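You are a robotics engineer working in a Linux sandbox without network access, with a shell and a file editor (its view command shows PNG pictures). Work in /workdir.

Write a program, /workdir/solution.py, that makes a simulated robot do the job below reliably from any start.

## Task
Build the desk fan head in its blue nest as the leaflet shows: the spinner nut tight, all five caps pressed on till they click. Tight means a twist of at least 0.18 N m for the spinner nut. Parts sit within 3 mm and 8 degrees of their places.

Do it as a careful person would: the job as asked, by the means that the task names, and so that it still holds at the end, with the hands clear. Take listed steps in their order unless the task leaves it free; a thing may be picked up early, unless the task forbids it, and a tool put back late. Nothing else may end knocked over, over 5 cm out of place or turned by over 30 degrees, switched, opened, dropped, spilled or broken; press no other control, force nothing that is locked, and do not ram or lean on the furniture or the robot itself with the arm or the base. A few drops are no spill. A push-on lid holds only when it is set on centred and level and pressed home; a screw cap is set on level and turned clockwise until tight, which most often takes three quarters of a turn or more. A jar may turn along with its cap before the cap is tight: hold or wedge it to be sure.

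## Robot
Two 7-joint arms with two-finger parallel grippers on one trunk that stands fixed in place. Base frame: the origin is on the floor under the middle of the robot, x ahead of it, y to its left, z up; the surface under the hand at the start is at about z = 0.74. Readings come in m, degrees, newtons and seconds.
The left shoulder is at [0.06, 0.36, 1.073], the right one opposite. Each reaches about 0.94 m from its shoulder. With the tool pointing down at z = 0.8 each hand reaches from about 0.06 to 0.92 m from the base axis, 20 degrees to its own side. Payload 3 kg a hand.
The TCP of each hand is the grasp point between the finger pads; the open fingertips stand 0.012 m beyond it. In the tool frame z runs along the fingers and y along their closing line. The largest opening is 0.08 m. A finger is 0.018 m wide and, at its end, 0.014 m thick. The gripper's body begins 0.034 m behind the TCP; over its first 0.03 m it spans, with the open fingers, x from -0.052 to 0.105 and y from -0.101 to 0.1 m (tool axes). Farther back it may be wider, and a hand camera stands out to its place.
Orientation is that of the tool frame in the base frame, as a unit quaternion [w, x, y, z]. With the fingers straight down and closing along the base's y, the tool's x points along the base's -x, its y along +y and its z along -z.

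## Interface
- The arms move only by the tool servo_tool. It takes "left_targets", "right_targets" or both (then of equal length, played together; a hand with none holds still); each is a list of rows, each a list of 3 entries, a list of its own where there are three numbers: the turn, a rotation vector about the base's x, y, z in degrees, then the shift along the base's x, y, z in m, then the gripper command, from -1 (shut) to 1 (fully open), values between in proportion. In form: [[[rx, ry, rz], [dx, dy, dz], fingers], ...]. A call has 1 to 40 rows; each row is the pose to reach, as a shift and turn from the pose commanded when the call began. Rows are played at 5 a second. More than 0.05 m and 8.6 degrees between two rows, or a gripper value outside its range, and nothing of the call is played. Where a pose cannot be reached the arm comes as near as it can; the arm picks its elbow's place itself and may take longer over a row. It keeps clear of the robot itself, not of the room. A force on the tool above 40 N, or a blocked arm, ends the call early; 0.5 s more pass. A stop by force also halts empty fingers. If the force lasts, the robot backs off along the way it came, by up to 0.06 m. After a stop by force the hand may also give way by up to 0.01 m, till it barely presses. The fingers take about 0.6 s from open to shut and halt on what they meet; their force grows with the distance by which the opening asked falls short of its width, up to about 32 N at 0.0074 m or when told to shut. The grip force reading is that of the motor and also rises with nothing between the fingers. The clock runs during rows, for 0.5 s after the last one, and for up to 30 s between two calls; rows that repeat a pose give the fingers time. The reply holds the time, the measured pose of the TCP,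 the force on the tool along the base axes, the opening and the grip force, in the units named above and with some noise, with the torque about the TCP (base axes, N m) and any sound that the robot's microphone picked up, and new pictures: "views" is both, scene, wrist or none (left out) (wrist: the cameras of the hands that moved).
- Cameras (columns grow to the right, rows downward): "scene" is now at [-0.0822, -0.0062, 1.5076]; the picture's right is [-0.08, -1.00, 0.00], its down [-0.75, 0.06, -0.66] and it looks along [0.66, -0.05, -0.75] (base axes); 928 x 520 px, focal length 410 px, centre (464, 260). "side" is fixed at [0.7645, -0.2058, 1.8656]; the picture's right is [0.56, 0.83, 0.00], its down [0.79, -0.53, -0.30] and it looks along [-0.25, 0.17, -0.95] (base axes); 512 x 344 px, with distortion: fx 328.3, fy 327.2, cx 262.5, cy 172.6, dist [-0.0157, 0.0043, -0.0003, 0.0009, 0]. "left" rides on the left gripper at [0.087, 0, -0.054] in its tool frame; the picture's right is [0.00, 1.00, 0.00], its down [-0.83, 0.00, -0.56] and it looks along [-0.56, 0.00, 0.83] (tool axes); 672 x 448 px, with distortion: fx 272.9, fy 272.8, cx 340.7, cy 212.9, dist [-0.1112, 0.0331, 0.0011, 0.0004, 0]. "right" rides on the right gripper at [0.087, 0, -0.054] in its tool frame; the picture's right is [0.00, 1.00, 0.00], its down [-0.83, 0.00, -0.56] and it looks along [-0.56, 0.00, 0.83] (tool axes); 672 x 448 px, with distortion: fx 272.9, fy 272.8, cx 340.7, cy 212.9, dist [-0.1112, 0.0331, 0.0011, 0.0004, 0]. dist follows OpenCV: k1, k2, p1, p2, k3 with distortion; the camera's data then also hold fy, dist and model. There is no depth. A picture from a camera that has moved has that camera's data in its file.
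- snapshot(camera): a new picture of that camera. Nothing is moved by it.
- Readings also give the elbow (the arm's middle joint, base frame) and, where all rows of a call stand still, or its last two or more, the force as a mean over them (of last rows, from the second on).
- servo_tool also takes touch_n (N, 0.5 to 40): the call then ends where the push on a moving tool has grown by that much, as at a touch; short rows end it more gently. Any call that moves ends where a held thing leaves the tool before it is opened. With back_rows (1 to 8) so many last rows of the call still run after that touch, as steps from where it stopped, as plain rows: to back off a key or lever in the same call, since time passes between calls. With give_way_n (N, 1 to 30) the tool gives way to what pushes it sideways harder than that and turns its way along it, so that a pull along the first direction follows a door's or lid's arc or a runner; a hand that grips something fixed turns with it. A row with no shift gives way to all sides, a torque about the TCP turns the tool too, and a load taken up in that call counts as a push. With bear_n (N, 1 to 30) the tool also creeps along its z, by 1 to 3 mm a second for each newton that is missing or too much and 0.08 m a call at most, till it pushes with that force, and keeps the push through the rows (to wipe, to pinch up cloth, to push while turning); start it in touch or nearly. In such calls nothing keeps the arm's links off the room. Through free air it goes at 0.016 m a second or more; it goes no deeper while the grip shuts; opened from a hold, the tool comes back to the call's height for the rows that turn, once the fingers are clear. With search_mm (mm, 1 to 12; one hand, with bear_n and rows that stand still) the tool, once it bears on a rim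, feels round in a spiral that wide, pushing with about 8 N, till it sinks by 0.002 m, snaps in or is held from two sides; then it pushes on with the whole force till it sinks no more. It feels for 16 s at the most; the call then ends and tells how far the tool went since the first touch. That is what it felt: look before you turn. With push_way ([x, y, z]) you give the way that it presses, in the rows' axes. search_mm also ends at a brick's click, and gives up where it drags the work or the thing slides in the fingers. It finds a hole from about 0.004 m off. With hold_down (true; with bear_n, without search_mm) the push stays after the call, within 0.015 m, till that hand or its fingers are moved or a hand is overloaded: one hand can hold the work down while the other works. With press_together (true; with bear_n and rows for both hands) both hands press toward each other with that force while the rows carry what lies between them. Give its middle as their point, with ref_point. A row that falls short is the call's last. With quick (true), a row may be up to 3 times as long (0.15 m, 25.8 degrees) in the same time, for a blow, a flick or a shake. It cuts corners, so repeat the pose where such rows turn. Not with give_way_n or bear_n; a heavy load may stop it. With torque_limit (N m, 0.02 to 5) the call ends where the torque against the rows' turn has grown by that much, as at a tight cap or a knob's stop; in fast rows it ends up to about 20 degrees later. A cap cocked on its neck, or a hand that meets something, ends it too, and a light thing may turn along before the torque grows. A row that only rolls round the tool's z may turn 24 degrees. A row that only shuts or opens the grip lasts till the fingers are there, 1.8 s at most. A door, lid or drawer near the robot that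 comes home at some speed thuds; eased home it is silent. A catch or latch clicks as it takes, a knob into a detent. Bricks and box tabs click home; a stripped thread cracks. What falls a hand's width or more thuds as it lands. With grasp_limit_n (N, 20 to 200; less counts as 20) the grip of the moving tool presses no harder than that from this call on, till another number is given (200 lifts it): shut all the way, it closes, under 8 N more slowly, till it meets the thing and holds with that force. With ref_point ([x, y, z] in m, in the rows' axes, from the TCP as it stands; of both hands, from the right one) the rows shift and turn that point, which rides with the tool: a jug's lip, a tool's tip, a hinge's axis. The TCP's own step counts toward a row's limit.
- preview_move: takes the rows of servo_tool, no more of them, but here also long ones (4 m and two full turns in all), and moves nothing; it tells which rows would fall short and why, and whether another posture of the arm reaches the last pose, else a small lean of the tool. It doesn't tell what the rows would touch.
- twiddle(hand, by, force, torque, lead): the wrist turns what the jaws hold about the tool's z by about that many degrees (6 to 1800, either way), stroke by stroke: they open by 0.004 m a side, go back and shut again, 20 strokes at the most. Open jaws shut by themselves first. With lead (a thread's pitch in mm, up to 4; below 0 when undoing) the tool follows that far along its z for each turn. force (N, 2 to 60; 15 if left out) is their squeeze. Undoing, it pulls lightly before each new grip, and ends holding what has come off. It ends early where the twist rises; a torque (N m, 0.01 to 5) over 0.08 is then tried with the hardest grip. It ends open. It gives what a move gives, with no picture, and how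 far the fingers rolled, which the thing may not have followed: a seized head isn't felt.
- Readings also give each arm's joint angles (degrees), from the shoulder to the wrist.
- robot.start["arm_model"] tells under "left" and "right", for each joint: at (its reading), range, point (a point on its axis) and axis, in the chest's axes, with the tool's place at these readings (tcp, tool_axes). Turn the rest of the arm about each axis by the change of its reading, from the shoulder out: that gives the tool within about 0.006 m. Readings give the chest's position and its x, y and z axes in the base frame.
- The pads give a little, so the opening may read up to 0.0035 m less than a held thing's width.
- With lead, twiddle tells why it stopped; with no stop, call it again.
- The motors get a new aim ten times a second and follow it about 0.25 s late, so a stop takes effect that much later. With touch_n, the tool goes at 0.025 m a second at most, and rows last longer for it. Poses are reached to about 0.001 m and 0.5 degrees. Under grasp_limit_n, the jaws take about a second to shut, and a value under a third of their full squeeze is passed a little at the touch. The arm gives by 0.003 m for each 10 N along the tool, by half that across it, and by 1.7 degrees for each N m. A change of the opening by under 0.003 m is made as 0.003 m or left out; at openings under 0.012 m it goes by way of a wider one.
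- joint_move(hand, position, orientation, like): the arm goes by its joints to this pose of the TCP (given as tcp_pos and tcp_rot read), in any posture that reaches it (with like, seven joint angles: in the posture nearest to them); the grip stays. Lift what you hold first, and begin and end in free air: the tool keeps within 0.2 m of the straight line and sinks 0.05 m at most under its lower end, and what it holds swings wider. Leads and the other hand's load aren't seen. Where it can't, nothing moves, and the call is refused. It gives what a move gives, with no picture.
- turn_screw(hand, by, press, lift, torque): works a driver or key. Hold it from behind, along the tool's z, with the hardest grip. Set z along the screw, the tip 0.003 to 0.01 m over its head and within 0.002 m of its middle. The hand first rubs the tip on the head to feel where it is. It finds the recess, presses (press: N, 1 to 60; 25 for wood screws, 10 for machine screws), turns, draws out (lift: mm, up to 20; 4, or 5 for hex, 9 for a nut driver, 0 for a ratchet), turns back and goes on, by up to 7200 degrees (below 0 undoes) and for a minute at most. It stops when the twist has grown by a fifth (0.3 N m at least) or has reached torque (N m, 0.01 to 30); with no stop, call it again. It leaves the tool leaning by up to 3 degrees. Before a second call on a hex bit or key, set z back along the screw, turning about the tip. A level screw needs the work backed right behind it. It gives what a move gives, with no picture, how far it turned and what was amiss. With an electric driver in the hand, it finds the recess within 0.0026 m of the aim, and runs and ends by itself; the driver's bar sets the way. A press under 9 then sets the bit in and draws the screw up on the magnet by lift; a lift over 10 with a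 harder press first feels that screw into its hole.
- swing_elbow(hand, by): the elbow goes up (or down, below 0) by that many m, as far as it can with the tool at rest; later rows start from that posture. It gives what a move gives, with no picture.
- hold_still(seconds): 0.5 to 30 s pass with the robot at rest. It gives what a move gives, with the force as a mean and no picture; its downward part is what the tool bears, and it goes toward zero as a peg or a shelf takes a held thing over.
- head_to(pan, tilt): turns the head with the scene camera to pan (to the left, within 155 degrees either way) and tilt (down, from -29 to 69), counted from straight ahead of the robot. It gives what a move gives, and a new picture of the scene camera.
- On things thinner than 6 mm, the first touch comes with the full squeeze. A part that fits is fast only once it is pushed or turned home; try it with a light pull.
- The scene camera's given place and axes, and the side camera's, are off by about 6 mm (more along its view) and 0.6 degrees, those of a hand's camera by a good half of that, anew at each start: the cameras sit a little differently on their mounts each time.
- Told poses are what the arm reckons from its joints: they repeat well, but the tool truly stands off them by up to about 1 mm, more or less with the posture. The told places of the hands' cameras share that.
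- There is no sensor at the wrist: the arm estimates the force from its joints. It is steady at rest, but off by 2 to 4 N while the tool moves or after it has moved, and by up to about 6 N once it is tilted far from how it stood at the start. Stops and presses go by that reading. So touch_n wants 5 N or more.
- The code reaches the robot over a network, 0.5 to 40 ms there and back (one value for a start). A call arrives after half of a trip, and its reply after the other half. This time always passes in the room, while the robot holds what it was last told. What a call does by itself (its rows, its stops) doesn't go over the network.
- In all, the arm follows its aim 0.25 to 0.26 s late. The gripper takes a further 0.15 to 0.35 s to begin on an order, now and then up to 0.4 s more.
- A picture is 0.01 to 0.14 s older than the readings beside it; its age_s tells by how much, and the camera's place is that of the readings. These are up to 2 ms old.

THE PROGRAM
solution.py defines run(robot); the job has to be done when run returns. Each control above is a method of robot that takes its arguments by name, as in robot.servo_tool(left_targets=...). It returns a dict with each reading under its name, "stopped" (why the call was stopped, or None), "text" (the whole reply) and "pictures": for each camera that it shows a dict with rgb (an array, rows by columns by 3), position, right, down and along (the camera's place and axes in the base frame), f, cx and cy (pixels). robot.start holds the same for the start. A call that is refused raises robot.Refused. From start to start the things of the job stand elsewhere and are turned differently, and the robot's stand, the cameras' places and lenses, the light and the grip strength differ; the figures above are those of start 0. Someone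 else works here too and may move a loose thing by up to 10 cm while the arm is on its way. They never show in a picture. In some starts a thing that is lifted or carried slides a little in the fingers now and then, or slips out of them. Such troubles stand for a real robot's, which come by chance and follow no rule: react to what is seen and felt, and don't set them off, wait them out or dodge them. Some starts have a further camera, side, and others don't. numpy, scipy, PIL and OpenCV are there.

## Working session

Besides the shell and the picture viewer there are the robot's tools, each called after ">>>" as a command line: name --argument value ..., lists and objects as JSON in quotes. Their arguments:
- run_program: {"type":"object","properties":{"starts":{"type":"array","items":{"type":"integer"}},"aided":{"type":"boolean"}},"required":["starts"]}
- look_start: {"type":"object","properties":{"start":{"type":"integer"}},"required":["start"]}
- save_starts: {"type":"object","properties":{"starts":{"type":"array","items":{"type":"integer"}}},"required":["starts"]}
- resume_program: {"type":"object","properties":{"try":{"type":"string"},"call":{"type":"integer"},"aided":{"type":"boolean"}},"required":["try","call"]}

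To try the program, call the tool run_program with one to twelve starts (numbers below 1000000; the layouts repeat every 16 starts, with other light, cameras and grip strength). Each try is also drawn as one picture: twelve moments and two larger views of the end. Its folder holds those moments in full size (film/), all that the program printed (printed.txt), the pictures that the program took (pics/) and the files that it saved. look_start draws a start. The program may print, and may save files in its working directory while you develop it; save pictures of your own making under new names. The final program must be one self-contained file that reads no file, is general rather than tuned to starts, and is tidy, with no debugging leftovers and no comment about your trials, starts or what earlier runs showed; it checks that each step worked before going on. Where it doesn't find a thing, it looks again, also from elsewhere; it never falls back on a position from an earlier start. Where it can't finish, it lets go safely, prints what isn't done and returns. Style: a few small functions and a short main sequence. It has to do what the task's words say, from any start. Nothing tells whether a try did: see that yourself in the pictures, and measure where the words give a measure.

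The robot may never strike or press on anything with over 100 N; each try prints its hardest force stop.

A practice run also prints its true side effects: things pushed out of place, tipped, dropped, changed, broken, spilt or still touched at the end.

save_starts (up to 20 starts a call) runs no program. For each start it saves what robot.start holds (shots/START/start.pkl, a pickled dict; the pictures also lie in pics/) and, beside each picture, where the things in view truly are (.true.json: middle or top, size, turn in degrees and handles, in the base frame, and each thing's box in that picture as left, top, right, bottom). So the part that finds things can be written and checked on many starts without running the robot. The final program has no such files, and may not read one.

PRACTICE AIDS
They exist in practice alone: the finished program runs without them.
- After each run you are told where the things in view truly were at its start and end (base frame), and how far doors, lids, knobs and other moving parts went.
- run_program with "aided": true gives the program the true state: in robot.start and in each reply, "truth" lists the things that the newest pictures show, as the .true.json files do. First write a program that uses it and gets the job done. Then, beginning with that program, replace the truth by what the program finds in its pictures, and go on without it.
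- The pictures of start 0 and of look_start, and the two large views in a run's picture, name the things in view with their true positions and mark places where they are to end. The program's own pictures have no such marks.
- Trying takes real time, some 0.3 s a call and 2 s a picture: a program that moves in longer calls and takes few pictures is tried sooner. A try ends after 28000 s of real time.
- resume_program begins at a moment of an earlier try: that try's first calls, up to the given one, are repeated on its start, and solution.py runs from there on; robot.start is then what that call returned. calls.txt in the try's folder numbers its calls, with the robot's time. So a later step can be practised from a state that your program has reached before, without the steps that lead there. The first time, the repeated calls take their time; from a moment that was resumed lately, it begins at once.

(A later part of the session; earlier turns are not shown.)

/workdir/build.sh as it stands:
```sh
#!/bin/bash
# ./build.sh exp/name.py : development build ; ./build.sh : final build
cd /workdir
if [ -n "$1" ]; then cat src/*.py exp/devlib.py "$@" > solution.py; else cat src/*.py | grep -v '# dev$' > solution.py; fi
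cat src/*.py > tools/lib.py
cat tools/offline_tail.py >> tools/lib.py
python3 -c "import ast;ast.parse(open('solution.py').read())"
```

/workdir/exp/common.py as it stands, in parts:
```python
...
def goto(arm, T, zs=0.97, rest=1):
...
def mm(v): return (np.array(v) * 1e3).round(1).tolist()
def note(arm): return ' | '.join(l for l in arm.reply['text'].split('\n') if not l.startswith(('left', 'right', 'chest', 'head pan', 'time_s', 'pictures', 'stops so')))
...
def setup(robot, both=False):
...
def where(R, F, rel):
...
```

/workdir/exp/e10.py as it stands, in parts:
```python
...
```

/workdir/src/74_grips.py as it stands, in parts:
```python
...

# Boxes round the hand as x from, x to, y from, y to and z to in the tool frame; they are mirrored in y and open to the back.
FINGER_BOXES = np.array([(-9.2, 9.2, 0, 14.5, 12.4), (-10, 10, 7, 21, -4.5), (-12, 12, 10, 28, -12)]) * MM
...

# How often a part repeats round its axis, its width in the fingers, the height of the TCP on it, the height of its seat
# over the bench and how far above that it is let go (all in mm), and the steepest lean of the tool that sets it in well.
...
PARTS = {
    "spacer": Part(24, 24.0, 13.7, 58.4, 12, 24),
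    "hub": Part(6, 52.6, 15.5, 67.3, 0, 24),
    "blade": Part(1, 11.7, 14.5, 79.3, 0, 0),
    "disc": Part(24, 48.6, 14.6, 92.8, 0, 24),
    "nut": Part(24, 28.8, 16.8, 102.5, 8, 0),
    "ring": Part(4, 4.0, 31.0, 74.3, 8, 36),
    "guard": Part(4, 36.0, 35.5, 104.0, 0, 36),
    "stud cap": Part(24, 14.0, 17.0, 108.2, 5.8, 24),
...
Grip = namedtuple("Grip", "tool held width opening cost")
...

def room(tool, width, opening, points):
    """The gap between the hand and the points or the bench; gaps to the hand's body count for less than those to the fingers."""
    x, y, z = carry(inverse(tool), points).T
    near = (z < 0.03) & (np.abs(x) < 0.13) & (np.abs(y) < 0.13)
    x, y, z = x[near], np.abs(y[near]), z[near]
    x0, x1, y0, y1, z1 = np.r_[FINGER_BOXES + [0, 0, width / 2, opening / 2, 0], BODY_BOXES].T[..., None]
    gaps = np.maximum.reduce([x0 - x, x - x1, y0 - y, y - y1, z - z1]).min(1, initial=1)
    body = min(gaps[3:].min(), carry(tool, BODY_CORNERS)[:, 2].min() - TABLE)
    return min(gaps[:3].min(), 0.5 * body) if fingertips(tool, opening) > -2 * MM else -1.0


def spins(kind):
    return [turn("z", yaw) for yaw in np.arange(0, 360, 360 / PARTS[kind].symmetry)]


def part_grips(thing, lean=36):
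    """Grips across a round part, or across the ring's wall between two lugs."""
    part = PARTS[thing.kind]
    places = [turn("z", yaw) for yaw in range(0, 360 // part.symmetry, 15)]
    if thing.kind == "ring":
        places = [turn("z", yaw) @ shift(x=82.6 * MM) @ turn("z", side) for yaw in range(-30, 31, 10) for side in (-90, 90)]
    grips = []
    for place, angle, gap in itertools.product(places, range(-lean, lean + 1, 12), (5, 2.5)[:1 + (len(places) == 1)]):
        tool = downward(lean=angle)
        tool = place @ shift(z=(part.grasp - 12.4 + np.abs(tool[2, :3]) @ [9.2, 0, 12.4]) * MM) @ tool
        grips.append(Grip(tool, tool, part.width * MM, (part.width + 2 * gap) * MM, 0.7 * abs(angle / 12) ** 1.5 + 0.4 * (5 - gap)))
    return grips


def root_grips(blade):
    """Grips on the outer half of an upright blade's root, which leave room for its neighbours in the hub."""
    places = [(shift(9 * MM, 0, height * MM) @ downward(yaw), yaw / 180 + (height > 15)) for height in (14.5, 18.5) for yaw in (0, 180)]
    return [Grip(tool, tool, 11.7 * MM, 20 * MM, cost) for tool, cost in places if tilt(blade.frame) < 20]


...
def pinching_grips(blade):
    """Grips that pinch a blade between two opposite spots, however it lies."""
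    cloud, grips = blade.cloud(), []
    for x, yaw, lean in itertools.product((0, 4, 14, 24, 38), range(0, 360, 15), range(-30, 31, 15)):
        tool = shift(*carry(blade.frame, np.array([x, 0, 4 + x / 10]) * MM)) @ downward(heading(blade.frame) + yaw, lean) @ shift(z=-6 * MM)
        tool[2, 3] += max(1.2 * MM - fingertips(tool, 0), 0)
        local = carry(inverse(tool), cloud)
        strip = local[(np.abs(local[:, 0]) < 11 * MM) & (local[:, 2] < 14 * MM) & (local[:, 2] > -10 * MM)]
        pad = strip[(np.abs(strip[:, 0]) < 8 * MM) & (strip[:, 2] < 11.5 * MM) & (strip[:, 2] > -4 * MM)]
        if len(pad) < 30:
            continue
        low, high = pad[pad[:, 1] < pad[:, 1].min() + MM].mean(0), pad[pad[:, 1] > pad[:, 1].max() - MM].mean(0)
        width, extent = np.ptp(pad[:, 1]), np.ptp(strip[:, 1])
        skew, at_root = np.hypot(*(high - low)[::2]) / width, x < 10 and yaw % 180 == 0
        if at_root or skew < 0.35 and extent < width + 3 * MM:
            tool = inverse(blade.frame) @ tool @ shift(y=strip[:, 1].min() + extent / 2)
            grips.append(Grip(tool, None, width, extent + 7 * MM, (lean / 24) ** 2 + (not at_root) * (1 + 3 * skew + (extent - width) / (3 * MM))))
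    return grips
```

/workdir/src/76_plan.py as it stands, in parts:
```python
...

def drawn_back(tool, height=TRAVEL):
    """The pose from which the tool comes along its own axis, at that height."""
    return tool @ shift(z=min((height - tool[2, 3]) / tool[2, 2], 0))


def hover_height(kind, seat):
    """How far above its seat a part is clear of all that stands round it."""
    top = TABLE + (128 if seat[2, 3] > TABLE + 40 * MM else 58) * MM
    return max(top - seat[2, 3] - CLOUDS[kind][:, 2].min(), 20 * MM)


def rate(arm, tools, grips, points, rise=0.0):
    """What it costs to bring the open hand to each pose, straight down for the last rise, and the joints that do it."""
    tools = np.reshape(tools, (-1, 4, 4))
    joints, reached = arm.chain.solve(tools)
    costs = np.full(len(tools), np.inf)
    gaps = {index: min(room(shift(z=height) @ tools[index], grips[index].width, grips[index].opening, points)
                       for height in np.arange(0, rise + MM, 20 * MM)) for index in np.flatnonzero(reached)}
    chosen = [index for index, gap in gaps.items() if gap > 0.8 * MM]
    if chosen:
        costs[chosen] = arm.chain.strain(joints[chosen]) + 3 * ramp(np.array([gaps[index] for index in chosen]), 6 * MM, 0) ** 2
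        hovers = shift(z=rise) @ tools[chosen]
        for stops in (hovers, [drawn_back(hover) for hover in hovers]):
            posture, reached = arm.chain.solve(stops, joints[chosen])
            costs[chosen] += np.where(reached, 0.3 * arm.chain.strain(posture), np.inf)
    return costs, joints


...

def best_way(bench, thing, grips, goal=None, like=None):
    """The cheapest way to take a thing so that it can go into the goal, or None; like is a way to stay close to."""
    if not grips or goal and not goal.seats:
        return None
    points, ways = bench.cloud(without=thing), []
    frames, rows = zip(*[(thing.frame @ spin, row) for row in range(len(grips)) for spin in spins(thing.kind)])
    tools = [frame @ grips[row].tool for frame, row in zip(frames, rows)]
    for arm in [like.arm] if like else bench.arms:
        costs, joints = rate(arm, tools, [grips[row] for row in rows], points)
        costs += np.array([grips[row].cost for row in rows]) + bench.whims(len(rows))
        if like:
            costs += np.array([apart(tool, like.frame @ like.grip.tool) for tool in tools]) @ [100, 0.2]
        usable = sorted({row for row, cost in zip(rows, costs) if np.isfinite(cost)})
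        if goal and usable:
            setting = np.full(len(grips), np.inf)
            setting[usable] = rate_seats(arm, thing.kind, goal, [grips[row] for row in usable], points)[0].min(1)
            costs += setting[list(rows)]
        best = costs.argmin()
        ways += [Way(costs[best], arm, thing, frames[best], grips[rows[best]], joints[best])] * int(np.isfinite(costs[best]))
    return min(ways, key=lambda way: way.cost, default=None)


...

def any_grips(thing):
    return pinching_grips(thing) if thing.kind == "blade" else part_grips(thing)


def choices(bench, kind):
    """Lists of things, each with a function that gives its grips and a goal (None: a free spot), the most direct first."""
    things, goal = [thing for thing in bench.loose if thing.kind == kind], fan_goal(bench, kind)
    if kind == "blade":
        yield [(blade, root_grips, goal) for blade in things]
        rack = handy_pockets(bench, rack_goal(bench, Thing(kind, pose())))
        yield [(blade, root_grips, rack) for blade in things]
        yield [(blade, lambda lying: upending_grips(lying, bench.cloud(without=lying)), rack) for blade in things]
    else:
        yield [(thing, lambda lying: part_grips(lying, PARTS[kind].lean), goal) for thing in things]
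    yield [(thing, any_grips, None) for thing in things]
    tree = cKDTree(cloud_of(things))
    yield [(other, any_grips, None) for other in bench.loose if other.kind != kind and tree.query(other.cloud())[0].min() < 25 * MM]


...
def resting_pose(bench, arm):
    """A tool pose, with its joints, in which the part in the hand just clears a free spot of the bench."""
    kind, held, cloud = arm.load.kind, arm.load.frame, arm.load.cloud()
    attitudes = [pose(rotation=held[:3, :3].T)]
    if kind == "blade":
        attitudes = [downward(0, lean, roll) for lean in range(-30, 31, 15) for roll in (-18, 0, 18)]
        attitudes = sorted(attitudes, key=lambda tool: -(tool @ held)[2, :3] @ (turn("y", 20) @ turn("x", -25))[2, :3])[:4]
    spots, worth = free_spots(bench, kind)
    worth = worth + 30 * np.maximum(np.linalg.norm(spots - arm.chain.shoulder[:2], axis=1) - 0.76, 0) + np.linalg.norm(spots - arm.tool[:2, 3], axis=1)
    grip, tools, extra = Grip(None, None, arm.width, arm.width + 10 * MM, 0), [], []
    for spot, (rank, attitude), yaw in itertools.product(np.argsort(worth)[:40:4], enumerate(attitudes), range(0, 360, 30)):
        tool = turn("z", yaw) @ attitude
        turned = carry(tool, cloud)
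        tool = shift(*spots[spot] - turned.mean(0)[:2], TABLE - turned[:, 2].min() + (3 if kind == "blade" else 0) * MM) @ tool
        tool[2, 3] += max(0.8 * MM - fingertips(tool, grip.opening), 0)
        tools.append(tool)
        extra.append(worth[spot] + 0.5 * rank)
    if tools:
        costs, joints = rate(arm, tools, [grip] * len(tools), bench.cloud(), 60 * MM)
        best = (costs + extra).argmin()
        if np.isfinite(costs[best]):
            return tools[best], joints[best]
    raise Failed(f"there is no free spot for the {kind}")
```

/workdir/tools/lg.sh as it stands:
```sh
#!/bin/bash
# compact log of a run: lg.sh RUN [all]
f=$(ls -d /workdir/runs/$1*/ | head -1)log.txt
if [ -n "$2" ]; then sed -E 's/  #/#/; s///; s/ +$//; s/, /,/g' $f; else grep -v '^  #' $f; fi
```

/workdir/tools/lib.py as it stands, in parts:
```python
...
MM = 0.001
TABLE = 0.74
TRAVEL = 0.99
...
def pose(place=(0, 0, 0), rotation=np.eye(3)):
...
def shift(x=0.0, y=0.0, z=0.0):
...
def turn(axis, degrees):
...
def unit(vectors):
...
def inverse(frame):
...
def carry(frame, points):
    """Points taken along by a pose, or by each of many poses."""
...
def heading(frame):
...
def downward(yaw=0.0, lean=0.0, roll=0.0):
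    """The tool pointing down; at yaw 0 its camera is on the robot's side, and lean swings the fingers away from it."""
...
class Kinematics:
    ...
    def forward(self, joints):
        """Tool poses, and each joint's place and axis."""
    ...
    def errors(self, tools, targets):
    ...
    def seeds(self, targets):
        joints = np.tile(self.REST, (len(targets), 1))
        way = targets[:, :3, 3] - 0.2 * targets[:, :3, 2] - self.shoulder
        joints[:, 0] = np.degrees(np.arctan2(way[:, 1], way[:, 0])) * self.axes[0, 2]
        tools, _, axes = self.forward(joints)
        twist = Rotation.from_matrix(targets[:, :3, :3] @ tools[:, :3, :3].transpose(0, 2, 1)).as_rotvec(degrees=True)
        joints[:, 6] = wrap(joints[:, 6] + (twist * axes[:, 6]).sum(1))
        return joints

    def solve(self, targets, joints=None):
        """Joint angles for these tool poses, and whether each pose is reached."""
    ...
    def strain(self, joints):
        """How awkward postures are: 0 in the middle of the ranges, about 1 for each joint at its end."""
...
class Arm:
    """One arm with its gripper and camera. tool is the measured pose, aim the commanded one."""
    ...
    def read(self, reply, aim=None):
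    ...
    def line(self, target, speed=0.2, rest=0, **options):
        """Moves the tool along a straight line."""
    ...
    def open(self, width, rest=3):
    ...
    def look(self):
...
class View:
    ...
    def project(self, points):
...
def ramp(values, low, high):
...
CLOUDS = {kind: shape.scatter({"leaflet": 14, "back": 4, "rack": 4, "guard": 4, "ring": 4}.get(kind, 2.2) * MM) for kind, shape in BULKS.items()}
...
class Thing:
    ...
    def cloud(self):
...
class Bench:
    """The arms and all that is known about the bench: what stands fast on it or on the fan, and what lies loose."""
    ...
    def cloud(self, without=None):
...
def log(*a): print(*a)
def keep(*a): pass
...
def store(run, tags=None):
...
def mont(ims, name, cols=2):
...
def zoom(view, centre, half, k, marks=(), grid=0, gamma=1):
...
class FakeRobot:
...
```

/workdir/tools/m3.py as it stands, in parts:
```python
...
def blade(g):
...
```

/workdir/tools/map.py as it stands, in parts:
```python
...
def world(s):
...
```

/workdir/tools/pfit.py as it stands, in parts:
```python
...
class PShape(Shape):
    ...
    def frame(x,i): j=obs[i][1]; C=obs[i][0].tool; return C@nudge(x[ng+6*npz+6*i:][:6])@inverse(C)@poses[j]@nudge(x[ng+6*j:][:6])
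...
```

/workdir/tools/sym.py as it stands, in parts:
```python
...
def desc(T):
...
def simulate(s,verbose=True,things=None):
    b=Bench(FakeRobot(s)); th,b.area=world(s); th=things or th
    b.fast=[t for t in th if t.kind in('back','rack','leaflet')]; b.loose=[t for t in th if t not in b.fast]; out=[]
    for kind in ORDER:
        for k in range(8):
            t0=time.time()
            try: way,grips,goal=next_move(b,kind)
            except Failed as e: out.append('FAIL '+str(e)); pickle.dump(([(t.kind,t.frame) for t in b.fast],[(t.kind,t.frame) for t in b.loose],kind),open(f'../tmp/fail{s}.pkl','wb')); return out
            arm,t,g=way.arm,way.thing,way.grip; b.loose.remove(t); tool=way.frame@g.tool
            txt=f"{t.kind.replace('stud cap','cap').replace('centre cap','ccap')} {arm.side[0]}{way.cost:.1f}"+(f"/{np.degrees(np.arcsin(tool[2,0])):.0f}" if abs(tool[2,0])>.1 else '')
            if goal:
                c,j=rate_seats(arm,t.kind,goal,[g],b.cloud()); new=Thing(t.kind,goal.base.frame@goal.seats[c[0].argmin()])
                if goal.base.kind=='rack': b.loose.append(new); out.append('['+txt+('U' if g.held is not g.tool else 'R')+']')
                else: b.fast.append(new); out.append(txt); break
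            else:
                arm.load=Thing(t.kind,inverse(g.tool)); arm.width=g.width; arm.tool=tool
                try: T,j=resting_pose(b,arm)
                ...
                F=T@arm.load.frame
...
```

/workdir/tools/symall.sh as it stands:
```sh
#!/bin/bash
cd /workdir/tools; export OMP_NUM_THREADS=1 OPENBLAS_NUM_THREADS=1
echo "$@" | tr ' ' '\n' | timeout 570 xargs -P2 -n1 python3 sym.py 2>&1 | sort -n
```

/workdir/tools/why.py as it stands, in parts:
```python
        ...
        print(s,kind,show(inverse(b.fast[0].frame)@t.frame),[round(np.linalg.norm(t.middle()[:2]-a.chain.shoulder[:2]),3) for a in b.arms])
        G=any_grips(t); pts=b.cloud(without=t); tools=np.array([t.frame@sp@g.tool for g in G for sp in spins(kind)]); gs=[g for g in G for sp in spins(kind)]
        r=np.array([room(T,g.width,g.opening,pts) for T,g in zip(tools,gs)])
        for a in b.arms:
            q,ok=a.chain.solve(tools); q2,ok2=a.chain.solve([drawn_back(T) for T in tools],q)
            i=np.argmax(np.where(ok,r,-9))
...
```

>>> run_program --starts '[0]'

```text
start 0: the program ran to its end; ended at 20 s after 15 calls; force stops 0; side effects: none; picture: runs/024_start0/film.png
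truly, at the start (base frame, m): spacer ring middle [0.434, -0.072, 0.744], turned -28.0 degrees; impeller hub middle [0.46, -0.312, 0.746], turned 11.0 degrees; fan blade middle [0.483, 0.357, 0.752], turned -51.0 degrees; fan blade middle [0.471, 0.265, 0.769], turned 0.0 degrees; fan blade middle [0.471, 0.215, 0.769], turned 0.0 degrees; fan blade middle [0.471, 0.165, 0.769], turned 0.0 degrees; fan blade middle [0.471, 0.115, 0.769], turned 0.0 degrees; fan blade middle [0.512, -0.211, 0.748], turned 132.0 degrees; clamp disc middle [0.484, -0.549, 0.744], turned -75.0 degrees; rim ring middle [0.705, 0.139, 0.755], turned -102.0 degrees; wire front guard middle [0.685, -0.282, 0.759], turned 89.0 degrees; spinner nut middle [0.468, -0.382, 0.748], turned -65.0 degrees; stud cap middle [0.548, 0.099, 0.747], turned -74.0 degrees; stud cap middle [0.404, -0.192, 0.747], turned 44.0 degrees; stud cap middle [0.484, -0.1, 0.747], turned 122.0 degrees; stud cap middle [0.56, -0.311, 0.747], turned 62.0 degrees
truly, at the end (base frame, m): spacer ring middle [0.434, -0.072, 0.744], turned -28.0 degrees; impeller hub middle [0.46, -0.312, 0.746], turned 11.0 degrees; fan blade middle [0.483, 0.357, 0.752], turned -51.0 degrees; fan blade middle [0.471, 0.265, 0.769], turned 0.0 degrees; fan blade middle [0.471, 0.215, 0.769], turned 0.0 degrees; fan blade middle [0.471, 0.165, 0.769], turned 0.0 degrees; fan blade middle [0.471, 0.115, 0.769], turned 0.0 degrees; fan blade middle [0.512, -0.211, 0.748], turned 132.0 degrees; clamp disc middle [0.484, -0.549, 0.744], turned -75.0 degrees; rim ring middle [0.705, 0.139, 0.755], turned -102.0 degrees; wire front guard middle [0.685, -0.282, 0.759], turned 89.0 degrees; spinner nut middle [0.468, -0.382, 0.748], turned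 -65.0 degrees; stud cap middle [0.548, 0.099, 0.747], turned -74.0 degrees; stud cap middle [0.404, -0.192, 0.747], turned 44.0 degrees; stud cap middle [0.484, -0.1, 0.747], turned 122.0 degrees; stud cap middle [0.56, -0.311, 0.747], turned 62.0 degrees
```

```bash
cd /workdir && sed -i 's/joints\[:, 6\] = wrap(joints\[:, 6\] + (twist \* axes\[:, 6\]).sum(1))/joints[:, 6] += (twist * axes[:, 6]).sum(1)/' src/20_arm.py && ./build.sh exp/common.py exp/e10.py && tools/lg.sh 024 | cut -c1-150; cd tools && cat > h3.py <<'E'
from lib import *
S=store('024_start0/'); ims=[]; R=Arm(FakeRobot(0),'right')
for _,v,T,q in S:
    c=v.project(carry(T,(0,0,-.12))); marks=[]
    # grid in the plane through the tool axis facing the camera
    ax=0 if abs(T[0,0])>.7 else 1
    P=np.array([[a*(ax==0),a*(ax==1),z] for a in range(-120,121,20) for z in range(-280,21,20)])*MM
    marks.append((v.project(carry(T,P)),(255,0,255)))
    P=np.array([[a*(ax==0),a*(ax==1),z] for a in (-100,0,100) for z in (0,-100,-200)])*MM
    marks.append((v.project(carry(T,P))[:,None]+np.array([[0,0],[.3,0],[0,.3],[-.3,0],[0,-.3]]),(0,255,0)))
    marks.append((v.project(carry(T,np.eye(3)[ax]*.13))+np.array([[0,0],[.5,0],[0,.5],[-.5,0],[0,-.5]]),(255,0,0)))
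    print(ax,(inverse(T)@v.camera)[:3,3].round(3))
    ims.append(zoom(v,c,(150,150),3,marks))
mont(ims,'a.png',2)
E
python3 h3.py
```

```text
mount left [ 85.74   0.78 -51.62] ypr [ 90.13   0.01 -34.26] 0.9032438908868087
[-1.  0.  0.] [False] [[ -40.  -59.   67.  160.  154.   83. -203.]] [ 458.2   109.07 1099.41] ypr [34.26  0.13 90.01]
[1. 0. 0.] [ True] [[ -5.  22.  11. 107.  68. 110. -42.]] [ 541.8   109.07 1100.59] ypr [145.74  -0.13 -89.99]
cpu 0.38343512
0 [-0.     0.33  -0.101]
1 [-0.329  0.    -0.101]
0 [ 0.001 -0.33  -0.102]
```

View /workdir/tmp/a.png

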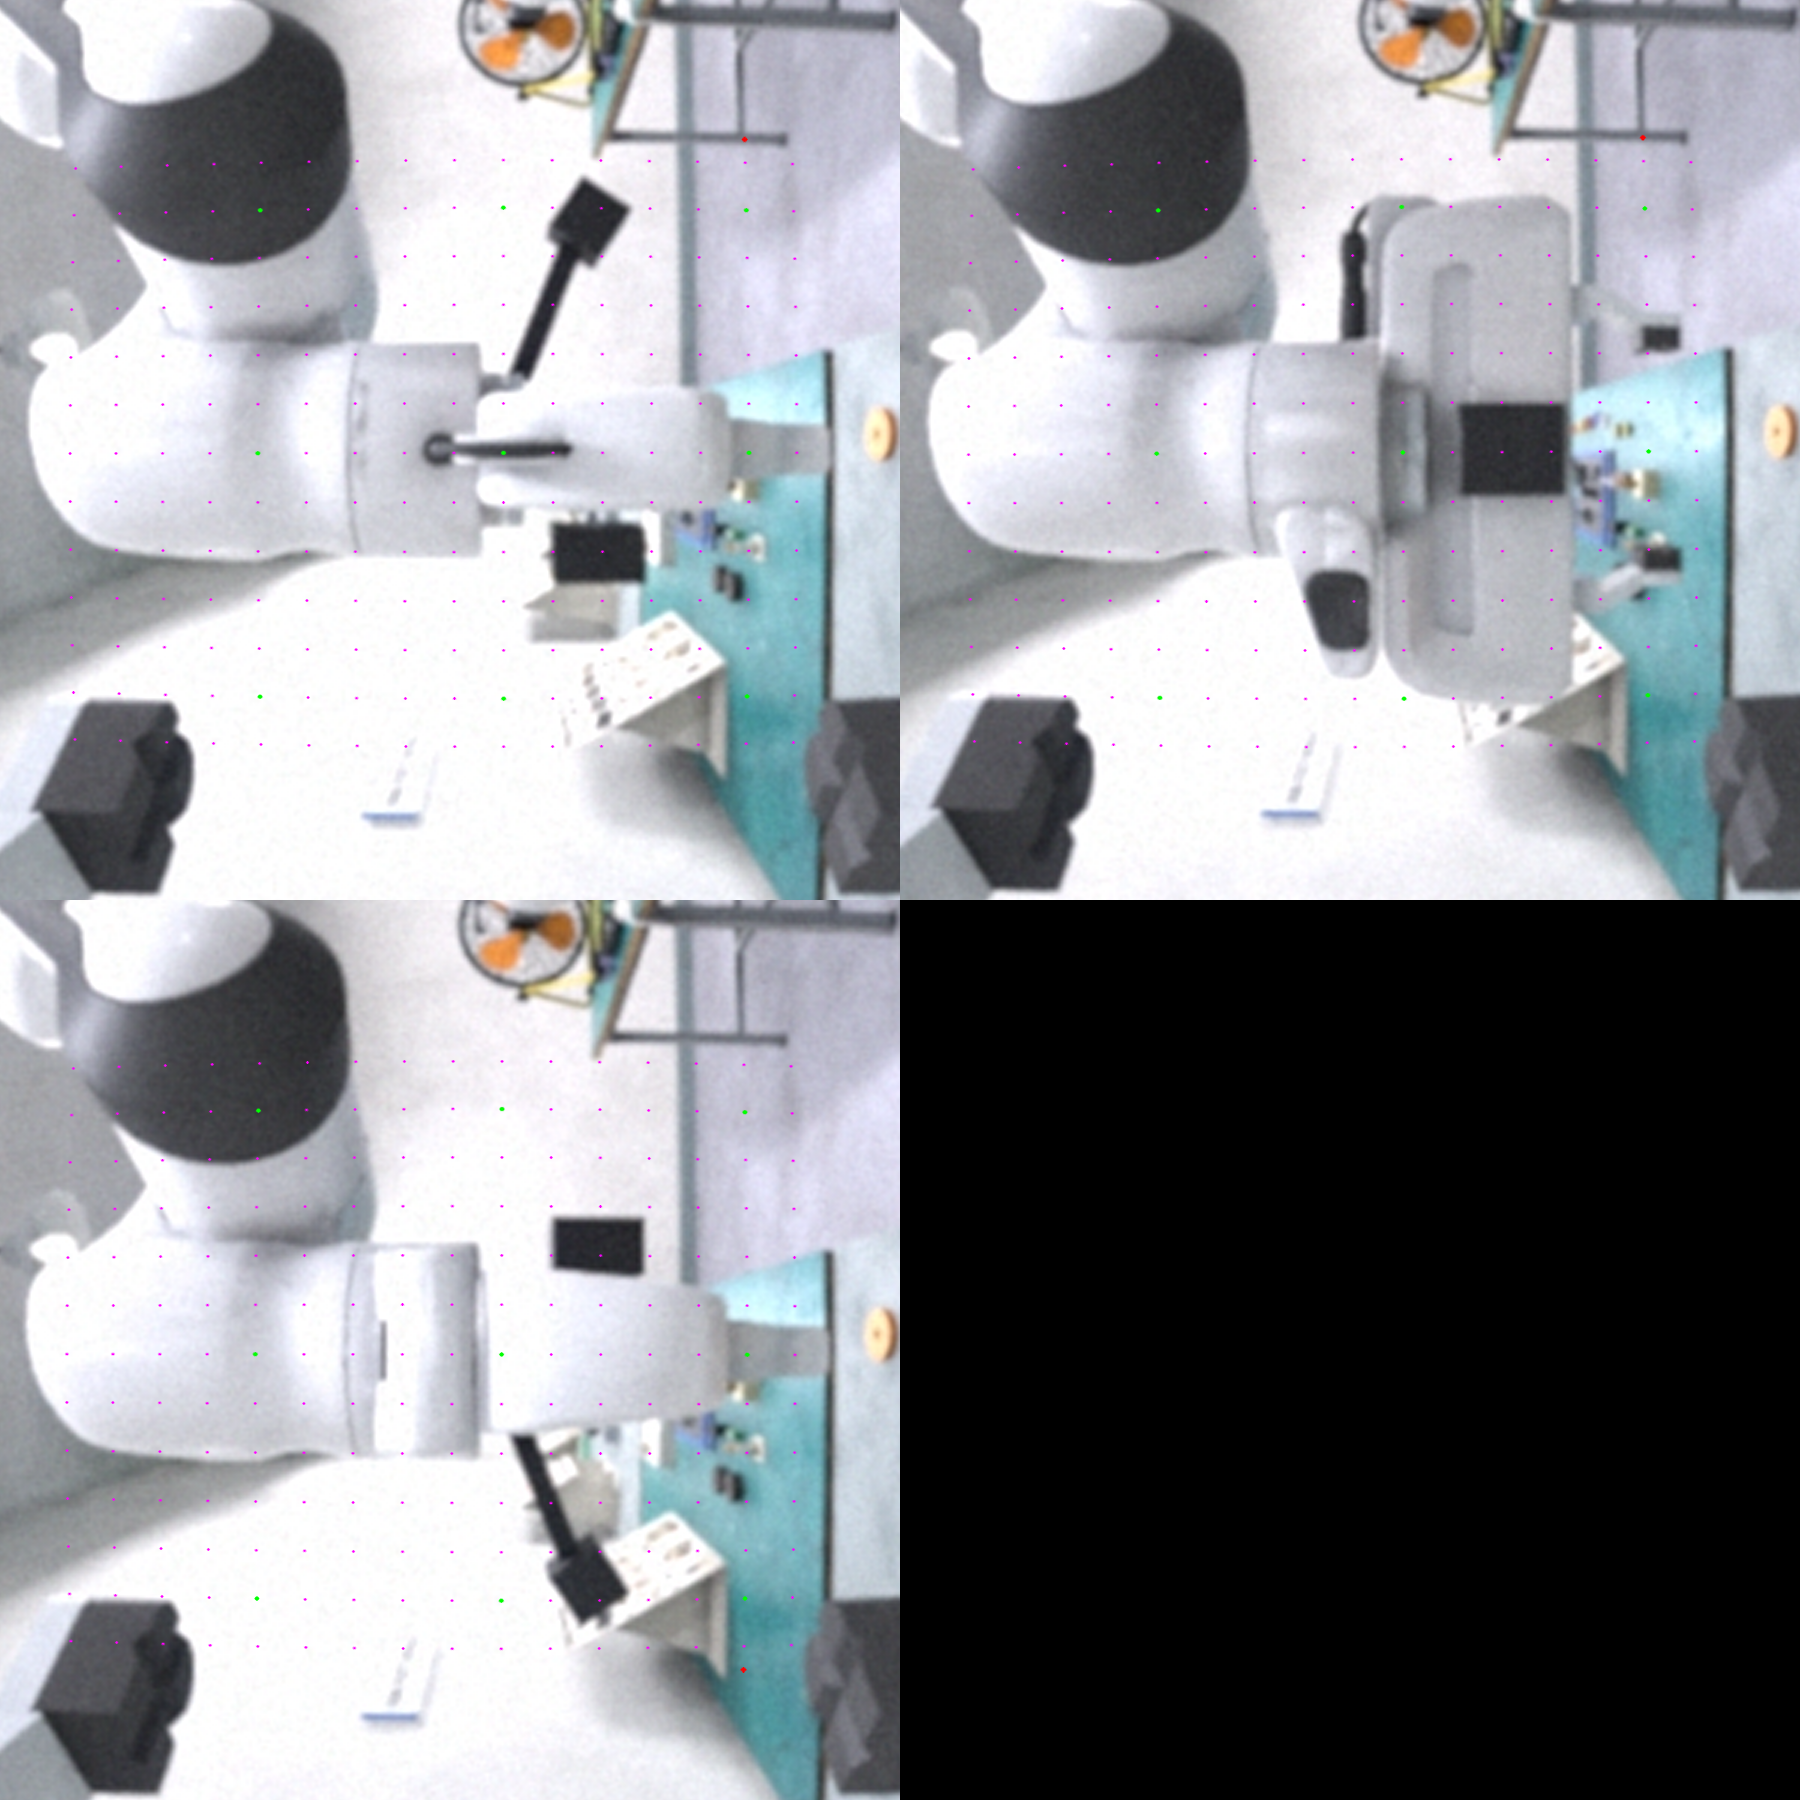

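```bash
cd /workdir && python3 - <<'E'
import re
def sub(f,a,b):
    s=open(f).read(); assert s.count(a)==1,(f,a,s.count(a)); open(f,'w').write(s.replace(a,b))
def cut(f,a,b,new):
    s=open(f).read(); i=s.index(a); j=s.index(b,i) if b else len(s); open(f,'w').write(s[:i]+new+s[j:])
G='src/74_grips.py'; P='src/76_plan.py'
cut(G,'# Boxes round the hand','# How often a part','''# Boxes round the hand, as limits in x, y and z of the tool frame; those of a finger are counted from its pad's face.
FINGER_BOXES = np.array([[(-9.2, 9.2), (0, 14.5), (-7, 12.4)], [(-10, 10), (7, 21), (-14, -4.5)], [(-12, 12), (10, 28), (-36, -12)]]) * MM
BODY_BOXES = np.array([[(-25, 25), (-102, 102), (-110, -34)], [(-32, 32), (-88, 88), (-155, -60)], [(-52, 0), (-17, 17), (-79, -43)],
                       [(77, 108), (-15, 15), (-82, -47)], [(30, 80), (-8, 8), (-100, -66)], [(-44, 44), (-44, 44), (-290, -109)]]) * MM

''')
cut(G,'def room(','def spins(','''def skyline(points):
    """The highest of the points in each small cell of the bench."""
    points = points[np.argsort(-points[:, 2])]
    return points[np.unique(np.floor(points[:, :2] / (2 * MM)) @ [1, 1e4], return_index=True)[1]]


def box_gap(tool, boxes, points):
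    """The gap between the points and boxes in the tool frame, on their way straight down to the tool's pose."""
    axes = tool[:3, :3].T
    normals = np.r_[axes, np.cross(axes, (0, 0, 1))]
    normals = np.r_[normals, -normals]
    normals = unit(normals[(np.linalg.norm(normals, axis=1) > 0.05) & (normals[:, 2] < 0.02)])
    middles, halves = carry(tool, boxes.mean(2)), np.ptp(boxes, axis=2) / 2
    extents = halves @ np.abs(axes) + 15 * MM
    low, high = (middles - extents).min(0), (middles + extents).max(0)
    points = points[(points[:, 2] > low[2]) & (np.abs(points[:, :2] - (low + high)[:2] / 2) < (high - low)[:2] / 2).all(1)]
    faces = middles @ normals.T + halves @ np.abs(normals @ axes.T).T
    return ((normals @ points.T)[:, None] - faces.T[..., None]).max(0).min(initial=15 * MM), low[2] + 15 * MM - TABLE


def room(tool, width, opening, points):
    """The gap between the hand and the points or the bench; gaps to the hand's body count for less than those to the fingers."""
    finger = FINGER_BOXES + [(0, 0), (width / 2, opening / 2), (0, 0)]
    gap, height = box_gap(tool, np.r_[finger, -finger * [[-1], [1], [-1]]], points)
    return min(gap, 0.5 * min(box_gap(tool, BODY_BOXES, points))) if height > -2 * MM else -1.0


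def wrist_room(chain, joints, points):
    """For each posture, the gap between the points and the links behind the hand."""
    _, places, axes = chain.forward(joints)
    forearm = unit(places[:, 3] - places[:, 5])
    balls = np.stack([places[:, 5] + side * axes[:, 5] + back * forearm for side in (0, 0.08) for back in (0, 0.1, 0.2)], 1)
    points = points[points[:, 2] > TABLE + 50 * MM][::4]
    offsets = balls[:, :, None] - points
    offsets[..., 2] = np.maximum(offsets[..., 2], 0)
    return np.linalg.norm(offsets, axis=3).min((1, 2), initial=1) - 58 * MM


''')
cut(G,'def part_grips(','def root_grips(','''def part_grips(thing, leans, offsets=((0, 0),)):
    """Grips across a round part, or across the ring's wall between two lugs; offsets shift the hand along and up (mm)."""
    part = PARTS[thing.kind]
    places = [turn("z", yaw) for yaw in range(0, 360 // part.symmetry, 15)]
    if thing.kind == "ring":
        places = [turn("z", yaw) @ shift(x=82.6 * MM) @ turn("z", side) for yaw in range(-30, 31, 12) for side in (-90, 90)]
    grips = []
    for place, lean, (x, z), gap in itertools.product(places, leans, offsets, (5, 2.5)[:1 + (len(places) == 1)]):
        tool = downward(lean=lean)
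        tool = place @ shift(x * MM, 0, (part.grasp + z - 12.4 + np.abs(tool[2, :3]) @ [9.2, 0, 12.4]) * MM) @ tool
        grips.append(Grip(tool, tool, part.width * MM, (part.width + 2 * gap) * MM, 0.7 * abs(lean / 12) ** 1.5 + 0.4 * (5 - gap + abs(x) + z)))
    return grips


def setting_grips(thing):
    steepest = PARTS[thing.kind].lean
    return part_grips(thing, range(-steepest, steepest + 1, 8))


''')
sub(G,'yaw / 180 + (height > 15)) for height in (14.5, 18.5)','yaw / 180 + (height - 14.5) / 4) for height in (14.5, 17.5, 20.5)')
sub(G,'''    for x, yaw, lean in itertools.product((0, 4, 14, 24, 38), range(0, 360, 15), range(-30, 31, 15)):
        tool = shift(*carry(blade.frame, np.array([x, 0, 4 + x / 10]) * MM)) @ downward(heading(blade.frame) + yaw, lean) @ shift(z=-6 * MM)
''','''    for x, depth, yaw, lean in itertools.product((0, 4, 14, 24, 38), (5, 9), range(0, 360, 15), range(-36, 37, 12)):
        tool = shift(*carry(blade.frame, np.array([x, 0, 4 + x / 10]) * MM)) @ downward(heading(blade.frame) + yaw, lean) @ shift(z=-depth * MM)
''')
sub(G,'''            grips.append(Grip(tool, None, width, extent + 7 * MM, (lean / 24) ** 2 + (not at_root) * (1 + 3 * skew + (extent - width) / (3 * MM))))
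    return grips
''','''            doubt = (not at_root) * (1 + 3 * skew + (extent - width) / (3 * MM)) + (depth - 5) / 5
            grips.append(Grip(tool, None, width, extent + 7 * MM, (lean / 24) ** 2 + doubt))
    return grips


def any_grips(thing):
    """Grips that will do for moving a thing aside."""
    if thing.kind == "blade":
        return pinching_grips(thing)
    return part_grips(thing, range(-42, 43, 6), ((0, 0), (-5, 0), (5, 0), (0, 3))[:1 if thing.kind == "ring" else 4])
''')
sub(G,'74.3, 8, 36','74.3, 8, 32'); sub(G,'104.0, 0, 36','104.0, 0, 32'); sub(G,'3.7, 12','3.7, 16')
cut(P,'def drawn_back(','def hover_height(','''def aloft(tool, height=TRAVEL):
    return shift(z=max(height - tool[2, 3], 0)) @ tool


''')
cut(P,'def rate(','def best_way(','''def rate(arm, tools, grips, points):
    """What it costs to bring the open hand straight down to each pose, and the joints that do it."""
    tools, points = np.reshape(tools, (-1, 4, 4)), skyline(points)
    joints, reached = arm.chain.solve(tools)
    gaps = np.array([room(tool, grip.width, grip.opening, points) if ok else -1 for tool, grip, ok in zip(tools, grips, reached)])
    costs, chosen = np.full(len(tools), np.inf), np.flatnonzero(gaps > 0.8 * MM)
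    for some in np.array_split(chosen, len(chosen) // 200 + 1) if len(chosen) else ():
        posture, reached = arm.chain.solve([aloft(tool) for tool in tools[some]], joints[some])
        gap = np.minimum(gaps[some], 0.3 * wrist_room(arm.chain, joints[some], points))
        costs[some] = np.where(reached & (gap > 0.8 * MM), 3 * ramp(gap, 6 * MM, 0) ** 2, np.inf)
        costs[some] += arm.chain.strain(joints[some]) + 0.3 * arm.chain.strain(posture)
    return costs, joints


def rate_seats(arm, goal, grips, points):
    """The costs and joints for setting a part in each of the goal's seats (columns) with each grip (rows)."""
    seats = [goal.base.frame @ seat @ shift(z=goal.drop) for seat in goal.seats]
    costs, joints = rate(arm, [seat @ grip.held for grip in grips for seat in seats],
                         [grip._replace(opening=grip.width + 5 * MM) for grip in grips for _ in seats], points)
    return costs.reshape(len(grips), -1), joints.reshape(len(grips), -1, 7)


''')
sub(P,'rate_seats(arm, thing.kind, goal,','rate_seats(arm, goal,')
cut(P,'def any_grips(','def choices(','')
sub(P,'lambda lying: part_grips(lying, PARTS[kind].lean)','setting_grips')
sub(P,'bench.cloud(), 60 * MM)','bench.cloud())')
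sub('tools/sym.py','rate_seats(arm,t.kind,goal','rate_seats(arm,goal')
sub('tools/why.py','drawn_back(T)','aloft(T)')
E
./build.sh exp/common.py exp/e10.py;  tools/symall.sh 1 4 5 8 10 11 12 14
```

```text
1 spacer r1.3/-16, hub r0.7, [b l1.0R], b r0.9, [b l1.0U], b r0.9, [b l1.0U], b r1.3, [b r1.1U], b r2.1, {b r1.0->[-36, -245]}, [b r1.0U], b r2.1, {b l1.3->[-3, 395]}, [b l1.5U], b r2.5, disc r1.6/-8, nut r0.0, ring l1.1/8, guard r2.2/-24, cap r0.1, cap r0.1, {cap l3.5/-30->[-40, 225]}, cap r0.2, FAIL no stud cap can be taken 39s
4 {b r1.6/12->[29, -265]}, spacer r0.9/8, hub r0.7, b r3.4, [b r1.0U], b r0.9, [b l1.0U], b l0.9, [b l1.4U], b r2.1, {b l1.3->[-19, 410]}, [b l1.0U], b r2.1, {b l1.6/-12->[9, 402]}, [b l2.0U], b l2.1, disc l1.2, nut r0.8, ring l0.0, guard r0.0, cap l0.1, cap r0.1, cap r1.0/-8, cap r1.2/-16, ccap r0.0 58s
5 spacer r0.5, hub r0.7, b r1.1, [b l1.0U], b r1.7, [b l1.0U], b r2.0, [b r1.0U], b r2.0, [b l2.1U], b r2.9, {b l6.8/36->[-18, 490]}, [b l1.0U], b r3.5, disc r1.2, FAIL no nut can be taken 15s
8 spacer l0.6/8, hub r0.7, b r0.8, [b l1.0U], b r0.9, [b l1.0U], b l0.9, [b l1.0U], b r2.1, [b l1.5U], b r2.1, {b r3.8/-12->[-82, -428]}, [b r1.0U], b l2.7, disc r1.2, nut r0.0, ring l0.0, guard r0.0, cap r0.1, cap r0.1, cap l0.1, cap r0.3, ccap r0.9 42s
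10 {spacer r4.8/6->[-85, -225]}, spacer r0.4, hub r0.7, b l0.8, b r0.9, b l1.0, [b l1.0U], b l2.1, [b l2.5U], b l2.1, {b l2.2/-12->[3, 412]}, [b l1.6U], b l2.1, disc r1.2, nut r0.2, ring l0.0, guard r0.0, cap r0.1, cap l0.1, cap l0.2, cap r0.3, ccap r0.0 41s
11 spacer r0.8/-8, hub l0.8/8, b r0.8, b r0.9, [b l1.2U], b r2.0, [b l2.0U], b l2.1, {b r0.3/-12->[68, 235]}, [b r1.0U], b r2.1, {b l1.7->[-43, 417]}, [b l1.1U], b l2.1, disc r1.5, nut r0.8, ring l0.0, guard r0.0, cap r0.1, cap l0.1, cap r0.3, {cap l5.1/-30->[-155, -195]}, cap l0.1, ccap r2.0/16 43s
12 spacer r0.7/-8, FAIL no hub can be taken 2s
14 spacer r0.4, hub r0.7, b r1.0, [b l1.0/9R], b r1.7, [b l1.0U], b r2.9, {b l0.0->[-2, 335]}, [b l1.4U], b r3.0, {b r1.5->[-57, -323]}, [b r1.0U], b r2.2, {b r1.5/24->[-94, -290]}, [b r1.0U], b r2.9, disc r1.2, nut r0.0, ring l0.0, guard r0.4/8, cap l0.1, cap r0.1, cap r1.3/16, cap r2.3/-16, ccap r0.0 37s
```

```bash
cd /workdir/tools && cat >> why.py <<'E'
            if ok.any():
                sk=skyline(pts); w=wrist_room(a.chain,q[ok],sk); rr=np.minimum(r[ok],.3*w); k=np.argsort(-rr)[:3]
                for i in k: print('       ',round(r[ok][i]*1e3,1),round(w[i]*1e3,1),desc(tools[ok][i]),q[ok][i].round())
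E
sed -i 's/pts=b.cloud(without=t);/pts=skyline(b.cloud(without=t));/' why.py; python3 why.py 1 5 12
```

```text
1 stud cap [132.24  -1.15   0.31] ypr [ 0.18 -0.    0.  ] [np.float64(0.984), np.float64(0.849)]
    left n 2880 room 244 reach 0 both 0 top 0 best 7.5 yaw-0 lean42 maxroom 7.5
    right n 2880 room 244 reach 388 both 0 top 0 best -8.5 yaw-165 lean18 maxroom 7.5
        -8.5 5.7 yaw15 lean-18 [12. 80.  1. 38. -0. 43. -3.]
        -8.5 5.7 yaw15 lean-18 [12. 80.  1. 38. -0. 43. -3.]
        -8.5 5.7 yaw-165 lean18 [  12.   80.    1.   38.   -0.   43. -183.]
5 nut [123.79  16.27   0.43] ypr [ 0.11 -0.    0.  ] [np.float64(0.942), np.float64(0.858)]
    left n 2880 room 68 reach 0 both 0 top 0 best -13.4 yaw-0 lean42 maxroom 7.5
    right n 2880 room 68 reach 290 both 0 top 0 best -8.0 yaw0 lean-24 maxroom 7.5
        -8.0 2.7 yaw0 lean-24 [20. 80. -4. 41. -6. 36. 25.]
        -8.0 2.7 yaw0 lean-24 [20. 80. -4. 41. -6. 36. 25.]
        -8.4 2.7 yaw-180 lean24 [  20.   80.   -4.   41.   -7.   36. -155.]
12 hub [148.16 -69.23  -0.74] ypr [-14.04  -0.    -0.  ] [np.float64(0.979), np.float64(0.871)]
    left n 1440 room 405 reach 0 both 0 top 0 best 7.2 yaw-14 lean42 maxroom 7.5
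    right n 1440 room 405 reach 74 both 0 top 0 best -7.4 yaw16 lean-30 maxroom 7.5
        -7.4 -5.7 yaw16 lean-30 [14. 82.  1. 40. -0. 27. -2.]
        -7.4 -5.7 yaw-164 lean30 [  14.   82.    1.   40.   -0.   27. -182.]
        -8.0 -17.8 yaw-179 lean30 [  18.   81.   -5.   43.   -7.   27. -157.]
```

```bash
cd /workdir/tools && cat > far.py <<'E'
from sym import *
rng=np.random.default_rng(0)
def gap3(T,boxes,pts):
    L=carry(inverse(T),pts); d=np.maximum(boxes[:,None,:,0]-L,L-boxes[:,None,:,1]).max(2).min(1)
    low=(carry(T,boxes.mean(2))[:,2]-(np.ptp(boxes,axis=2)/2)@np.abs(T[2,:3]))-TABLE
    return np.minimum(d,low)
for s,kind in ((1,'stud cap'),(5,'nut'),(12,'hub')):
    th,_=world(s); b=Bench(FakeRobot(s)); B=th[0]; a=b.arms[1]; a.chain.limits[3]=30,160
    t=max([t for t in th if t.kind==kind],key=lambda t:t.frame[0,3]); pts=B.cloud()[::2]; r=PARTS[kind].width/2*MM; h=CLOUDS[kind][:,2].max()
    for mode in ('grasp','touch'):
        def make(X):
            T=np.array([turn('z',x[0])@turn('y',-x[1])@turn('z',x[2]-x[0])@downward() for x in X])
            for Ti,x in zip(T,X):
                if mode=='grasp': p=np.array([np.clip(x[3]/10,-7,7),np.clip(x[4]/3,-1,1)*(39-r*1e3),10])*MM; tgt=t.frame[:3,3]+[0,0,h-3*MM]
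                else: p=np.array([np.clip(x[3]/10,-8,8),np.sign(x[4])*50,12])*MM; tgt=t.frame[:3,3]+[np.cos(x[5]/20)*r*.8,np.sin(x[5]/20)*r*.8,h]
                Ti[:3,3]=tgt-Ti[:3,:3]@p
            return T
        def score(X):
            T=make(X); q,ok=a.chain.solve(T); err=np.linalg.norm(a.chain.errors(a.chain.forward(q)[0],T),axis=1)
            f=FINGER_BOXES+[(0,0),(.04,.04),(0,0)]; bx=np.r_[f,-f*[[-1],[1],[-1]],BODY_BOXES]
            g=np.array([gap3(Ti,bx,pts) for Ti in T]); g[:,:6]+=3*MM
            return np.minimum(g.min(1),wrist_room(a.chain,q,pts))-3*np.maximum(err-.0007,0),g,T,err
        X=rng.uniform([-40,0,-180,-80,-5,-63],[90,60,180,80,5,63],(1200,6)); sc=score(X)[0]
        for it in range(9):
            top=X[np.argsort(-sc)[:30]]; X=np.r_[top,np.repeat(top,10,0)+rng.normal(size=(300,6))*[8,4,10,20,1,10]*.8**it]; sc,g,T,err=score(X)
        i=sc.argmax(); print(s,mode,round(sc[i]*1e3,1),X[i].round(),(g[i]*1e3).round(),round(err[i]*1e3,1),((T[i][:3,3]-B.frame[:3,3])*1e3).round())
E
time python3 far.py
```

```text
1 grasp -0.8 [  35.   22. -165.  -76.   -4.   66.] [-1. 14. 19. 11. 28. 24.  2. -1.  1. 87. 59.  2.] 0.0 [145. -33.  19.]
1 touch 5.6 [ 64.  36. -11. 102.  -2.  56.] [45. 47. 48. 13. 23. 25. 13.  6. 38.  6. 18.  7.] 0.0 [137.  33.  54.]
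5 grasp -7.7 [42. 27. 20. 75.  3. 34.] [15. 31. 16. -1. 13. 17. -7. -4. 22. -8. -8. -7.] 0.0 [136.  -8.  22.]
5 touch 0.7 [  15.   22. -164.  -58.   -5.  -17.] [ 17.  33.  39.  17.  32.  22.   1.   1.   1. 102.  59.   2.] 0.0 [146. -40.  31.]
12 grasp -1.3 [24. 28.  9. 62.  4. 17.] [10. 26. 28. -1. 13. 18.  2. -1. 34.  9. 23. -1.] 0.0 [152. -83.  18.]
12 touch 13.0 [ -9.  15.  -9.  91.   1. -45.] [13. 29. 36. 13. 29. 36. 27. 20. 52. 16. 28. 15.] 0.0 [ 133. -136.   25.]
real	0m47.998s
user	0m46.437s
sys	0m1.728s
```

```bash
cd /workdir && cat > exp/e11.py <<'E'
def experiment(robot):
    L, R, H, B = setup(robot, True)
    # side views of the nest
    for yaw, lean, off in ((0, 50, (-0.17, 0, 0.14)), (90, 45, (0, -0.17, 0.13))):
        T = B @ shift(*off) @ downward(yaw, 0) @ turn('y', -lean + 34 - 25)
        T = B @ shift(*off) @ downward(yaw, 12)
        goto(R, T, rest=1); keep('side', R.look())
    G = B @ shift(z=0.1) @ downward()
    R.open(0.02); goto(R, shift(z=0.03) @ G); R.line(G, 0.02, rest=2, touch_n=8); R.open(0, 6)
    R.read(robot.hold_still(seconds=1), R.aim); log('rest', R.force)
    for z in (2, 5, 10, 20, 40, 70):
        ok = R.line(shift(z=z * MM) @ G, 0.01, rest=3, touch_n=10); log(z, mm(R.tool[:3, 3]), R.force, R.torque, R.width, note(R)[:60])
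        if not ok: break
    keep('side', R.look())
    T = B @ shift(-0.1, 0.22, 0.12) @ downward(-65, 25); goto(L, T, rest=1); keep('side', L.look())
    R.line(shift(z=-0.002) @ G, 0.01, rest=2, touch_n=8); log('down', mm(R.tool[:3, 3]), R.force); R.open(0.03, 5); R.line(shift(z=0.05) @ G)
    keep('side', L.look())
E
./build.sh exp/common.py exp/e11.py
```

```text
(no output)
```

>>> run_program --starts '[0]'

```text
start 0: the program ran to its end; ended at 80 s after 52 calls; force stops 0; side effects: none; picture: runs/025_start0/film.png
truly, at the start (base frame, m): spacer ring middle [0.434, -0.072, 0.744], turned -28.0 degrees; impeller hub middle [0.46, -0.312, 0.746], turned 11.0 degrees; fan blade middle [0.483, 0.357, 0.752], turned -51.0 degrees; fan blade middle [0.471, 0.265, 0.769], turned 0.0 degrees; fan blade middle [0.471, 0.215, 0.769], turned 0.0 degrees; fan blade middle [0.471, 0.165, 0.769], turned 0.0 degrees; fan blade middle [0.471, 0.115, 0.769], turned 0.0 degrees; fan blade middle [0.512, -0.211, 0.748], turned 132.0 degrees; clamp disc middle [0.484, -0.549, 0.744], turned -75.0 degrees; rim ring middle [0.705, 0.139, 0.755], turned -102.0 degrees; wire front guard middle [0.685, -0.282, 0.759], turned 89.0 degrees; spinner nut middle [0.468, -0.382, 0.748], turned -65.0 degrees; stud cap middle [0.548, 0.099, 0.747], turned -74.0 degrees; stud cap middle [0.404, -0.192, 0.747], turned 44.0 degrees; stud cap middle [0.484, -0.1, 0.747], turned 122.0 degrees; stud cap middle [0.56, -0.311, 0.747], turned 62.0 degrees
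truly, at the end (base frame, m): spacer ring middle [0.434, -0.072, 0.744], turned -28.0 degrees; impeller hub middle [0.46, -0.312, 0.746], turned 11.0 degrees; fan blade middle [0.483, 0.357, 0.752], turned -51.0 degrees; fan blade middle [0.471, 0.265, 0.769], turned 0.0 degrees; fan blade middle [0.471, 0.215, 0.769], turned 0.0 degrees; fan blade middle [0.471, 0.165, 0.769], turned 0.0 degrees; fan blade middle [0.471, 0.115, 0.769], turned 0.0 degrees; fan blade middle [0.512, -0.211, 0.748], turned 132.0 degrees; clamp disc middle [0.484, -0.549, 0.744], turned -75.0 degrees; rim ring middle [0.705, 0.139, 0.755], turned -102.0 degrees; wire front guard middle [0.685, -0.282, 0.759], turned 89.0 degrees; spinner nut middle [0.468, -0.382, 0.748], turned -65.0 degrees; stud cap middle [0.548, 0.099, 0.747], turned -74.0 degrees; stud cap middle [0.404, -0.192, 0.747], turned 44.0 degrees; stud cap middle [0.484, -0.1, 0.747], turned 122.0 degrees; stud cap middle [0.56, -0.311, 0.747], turned 62.0 degrees
```

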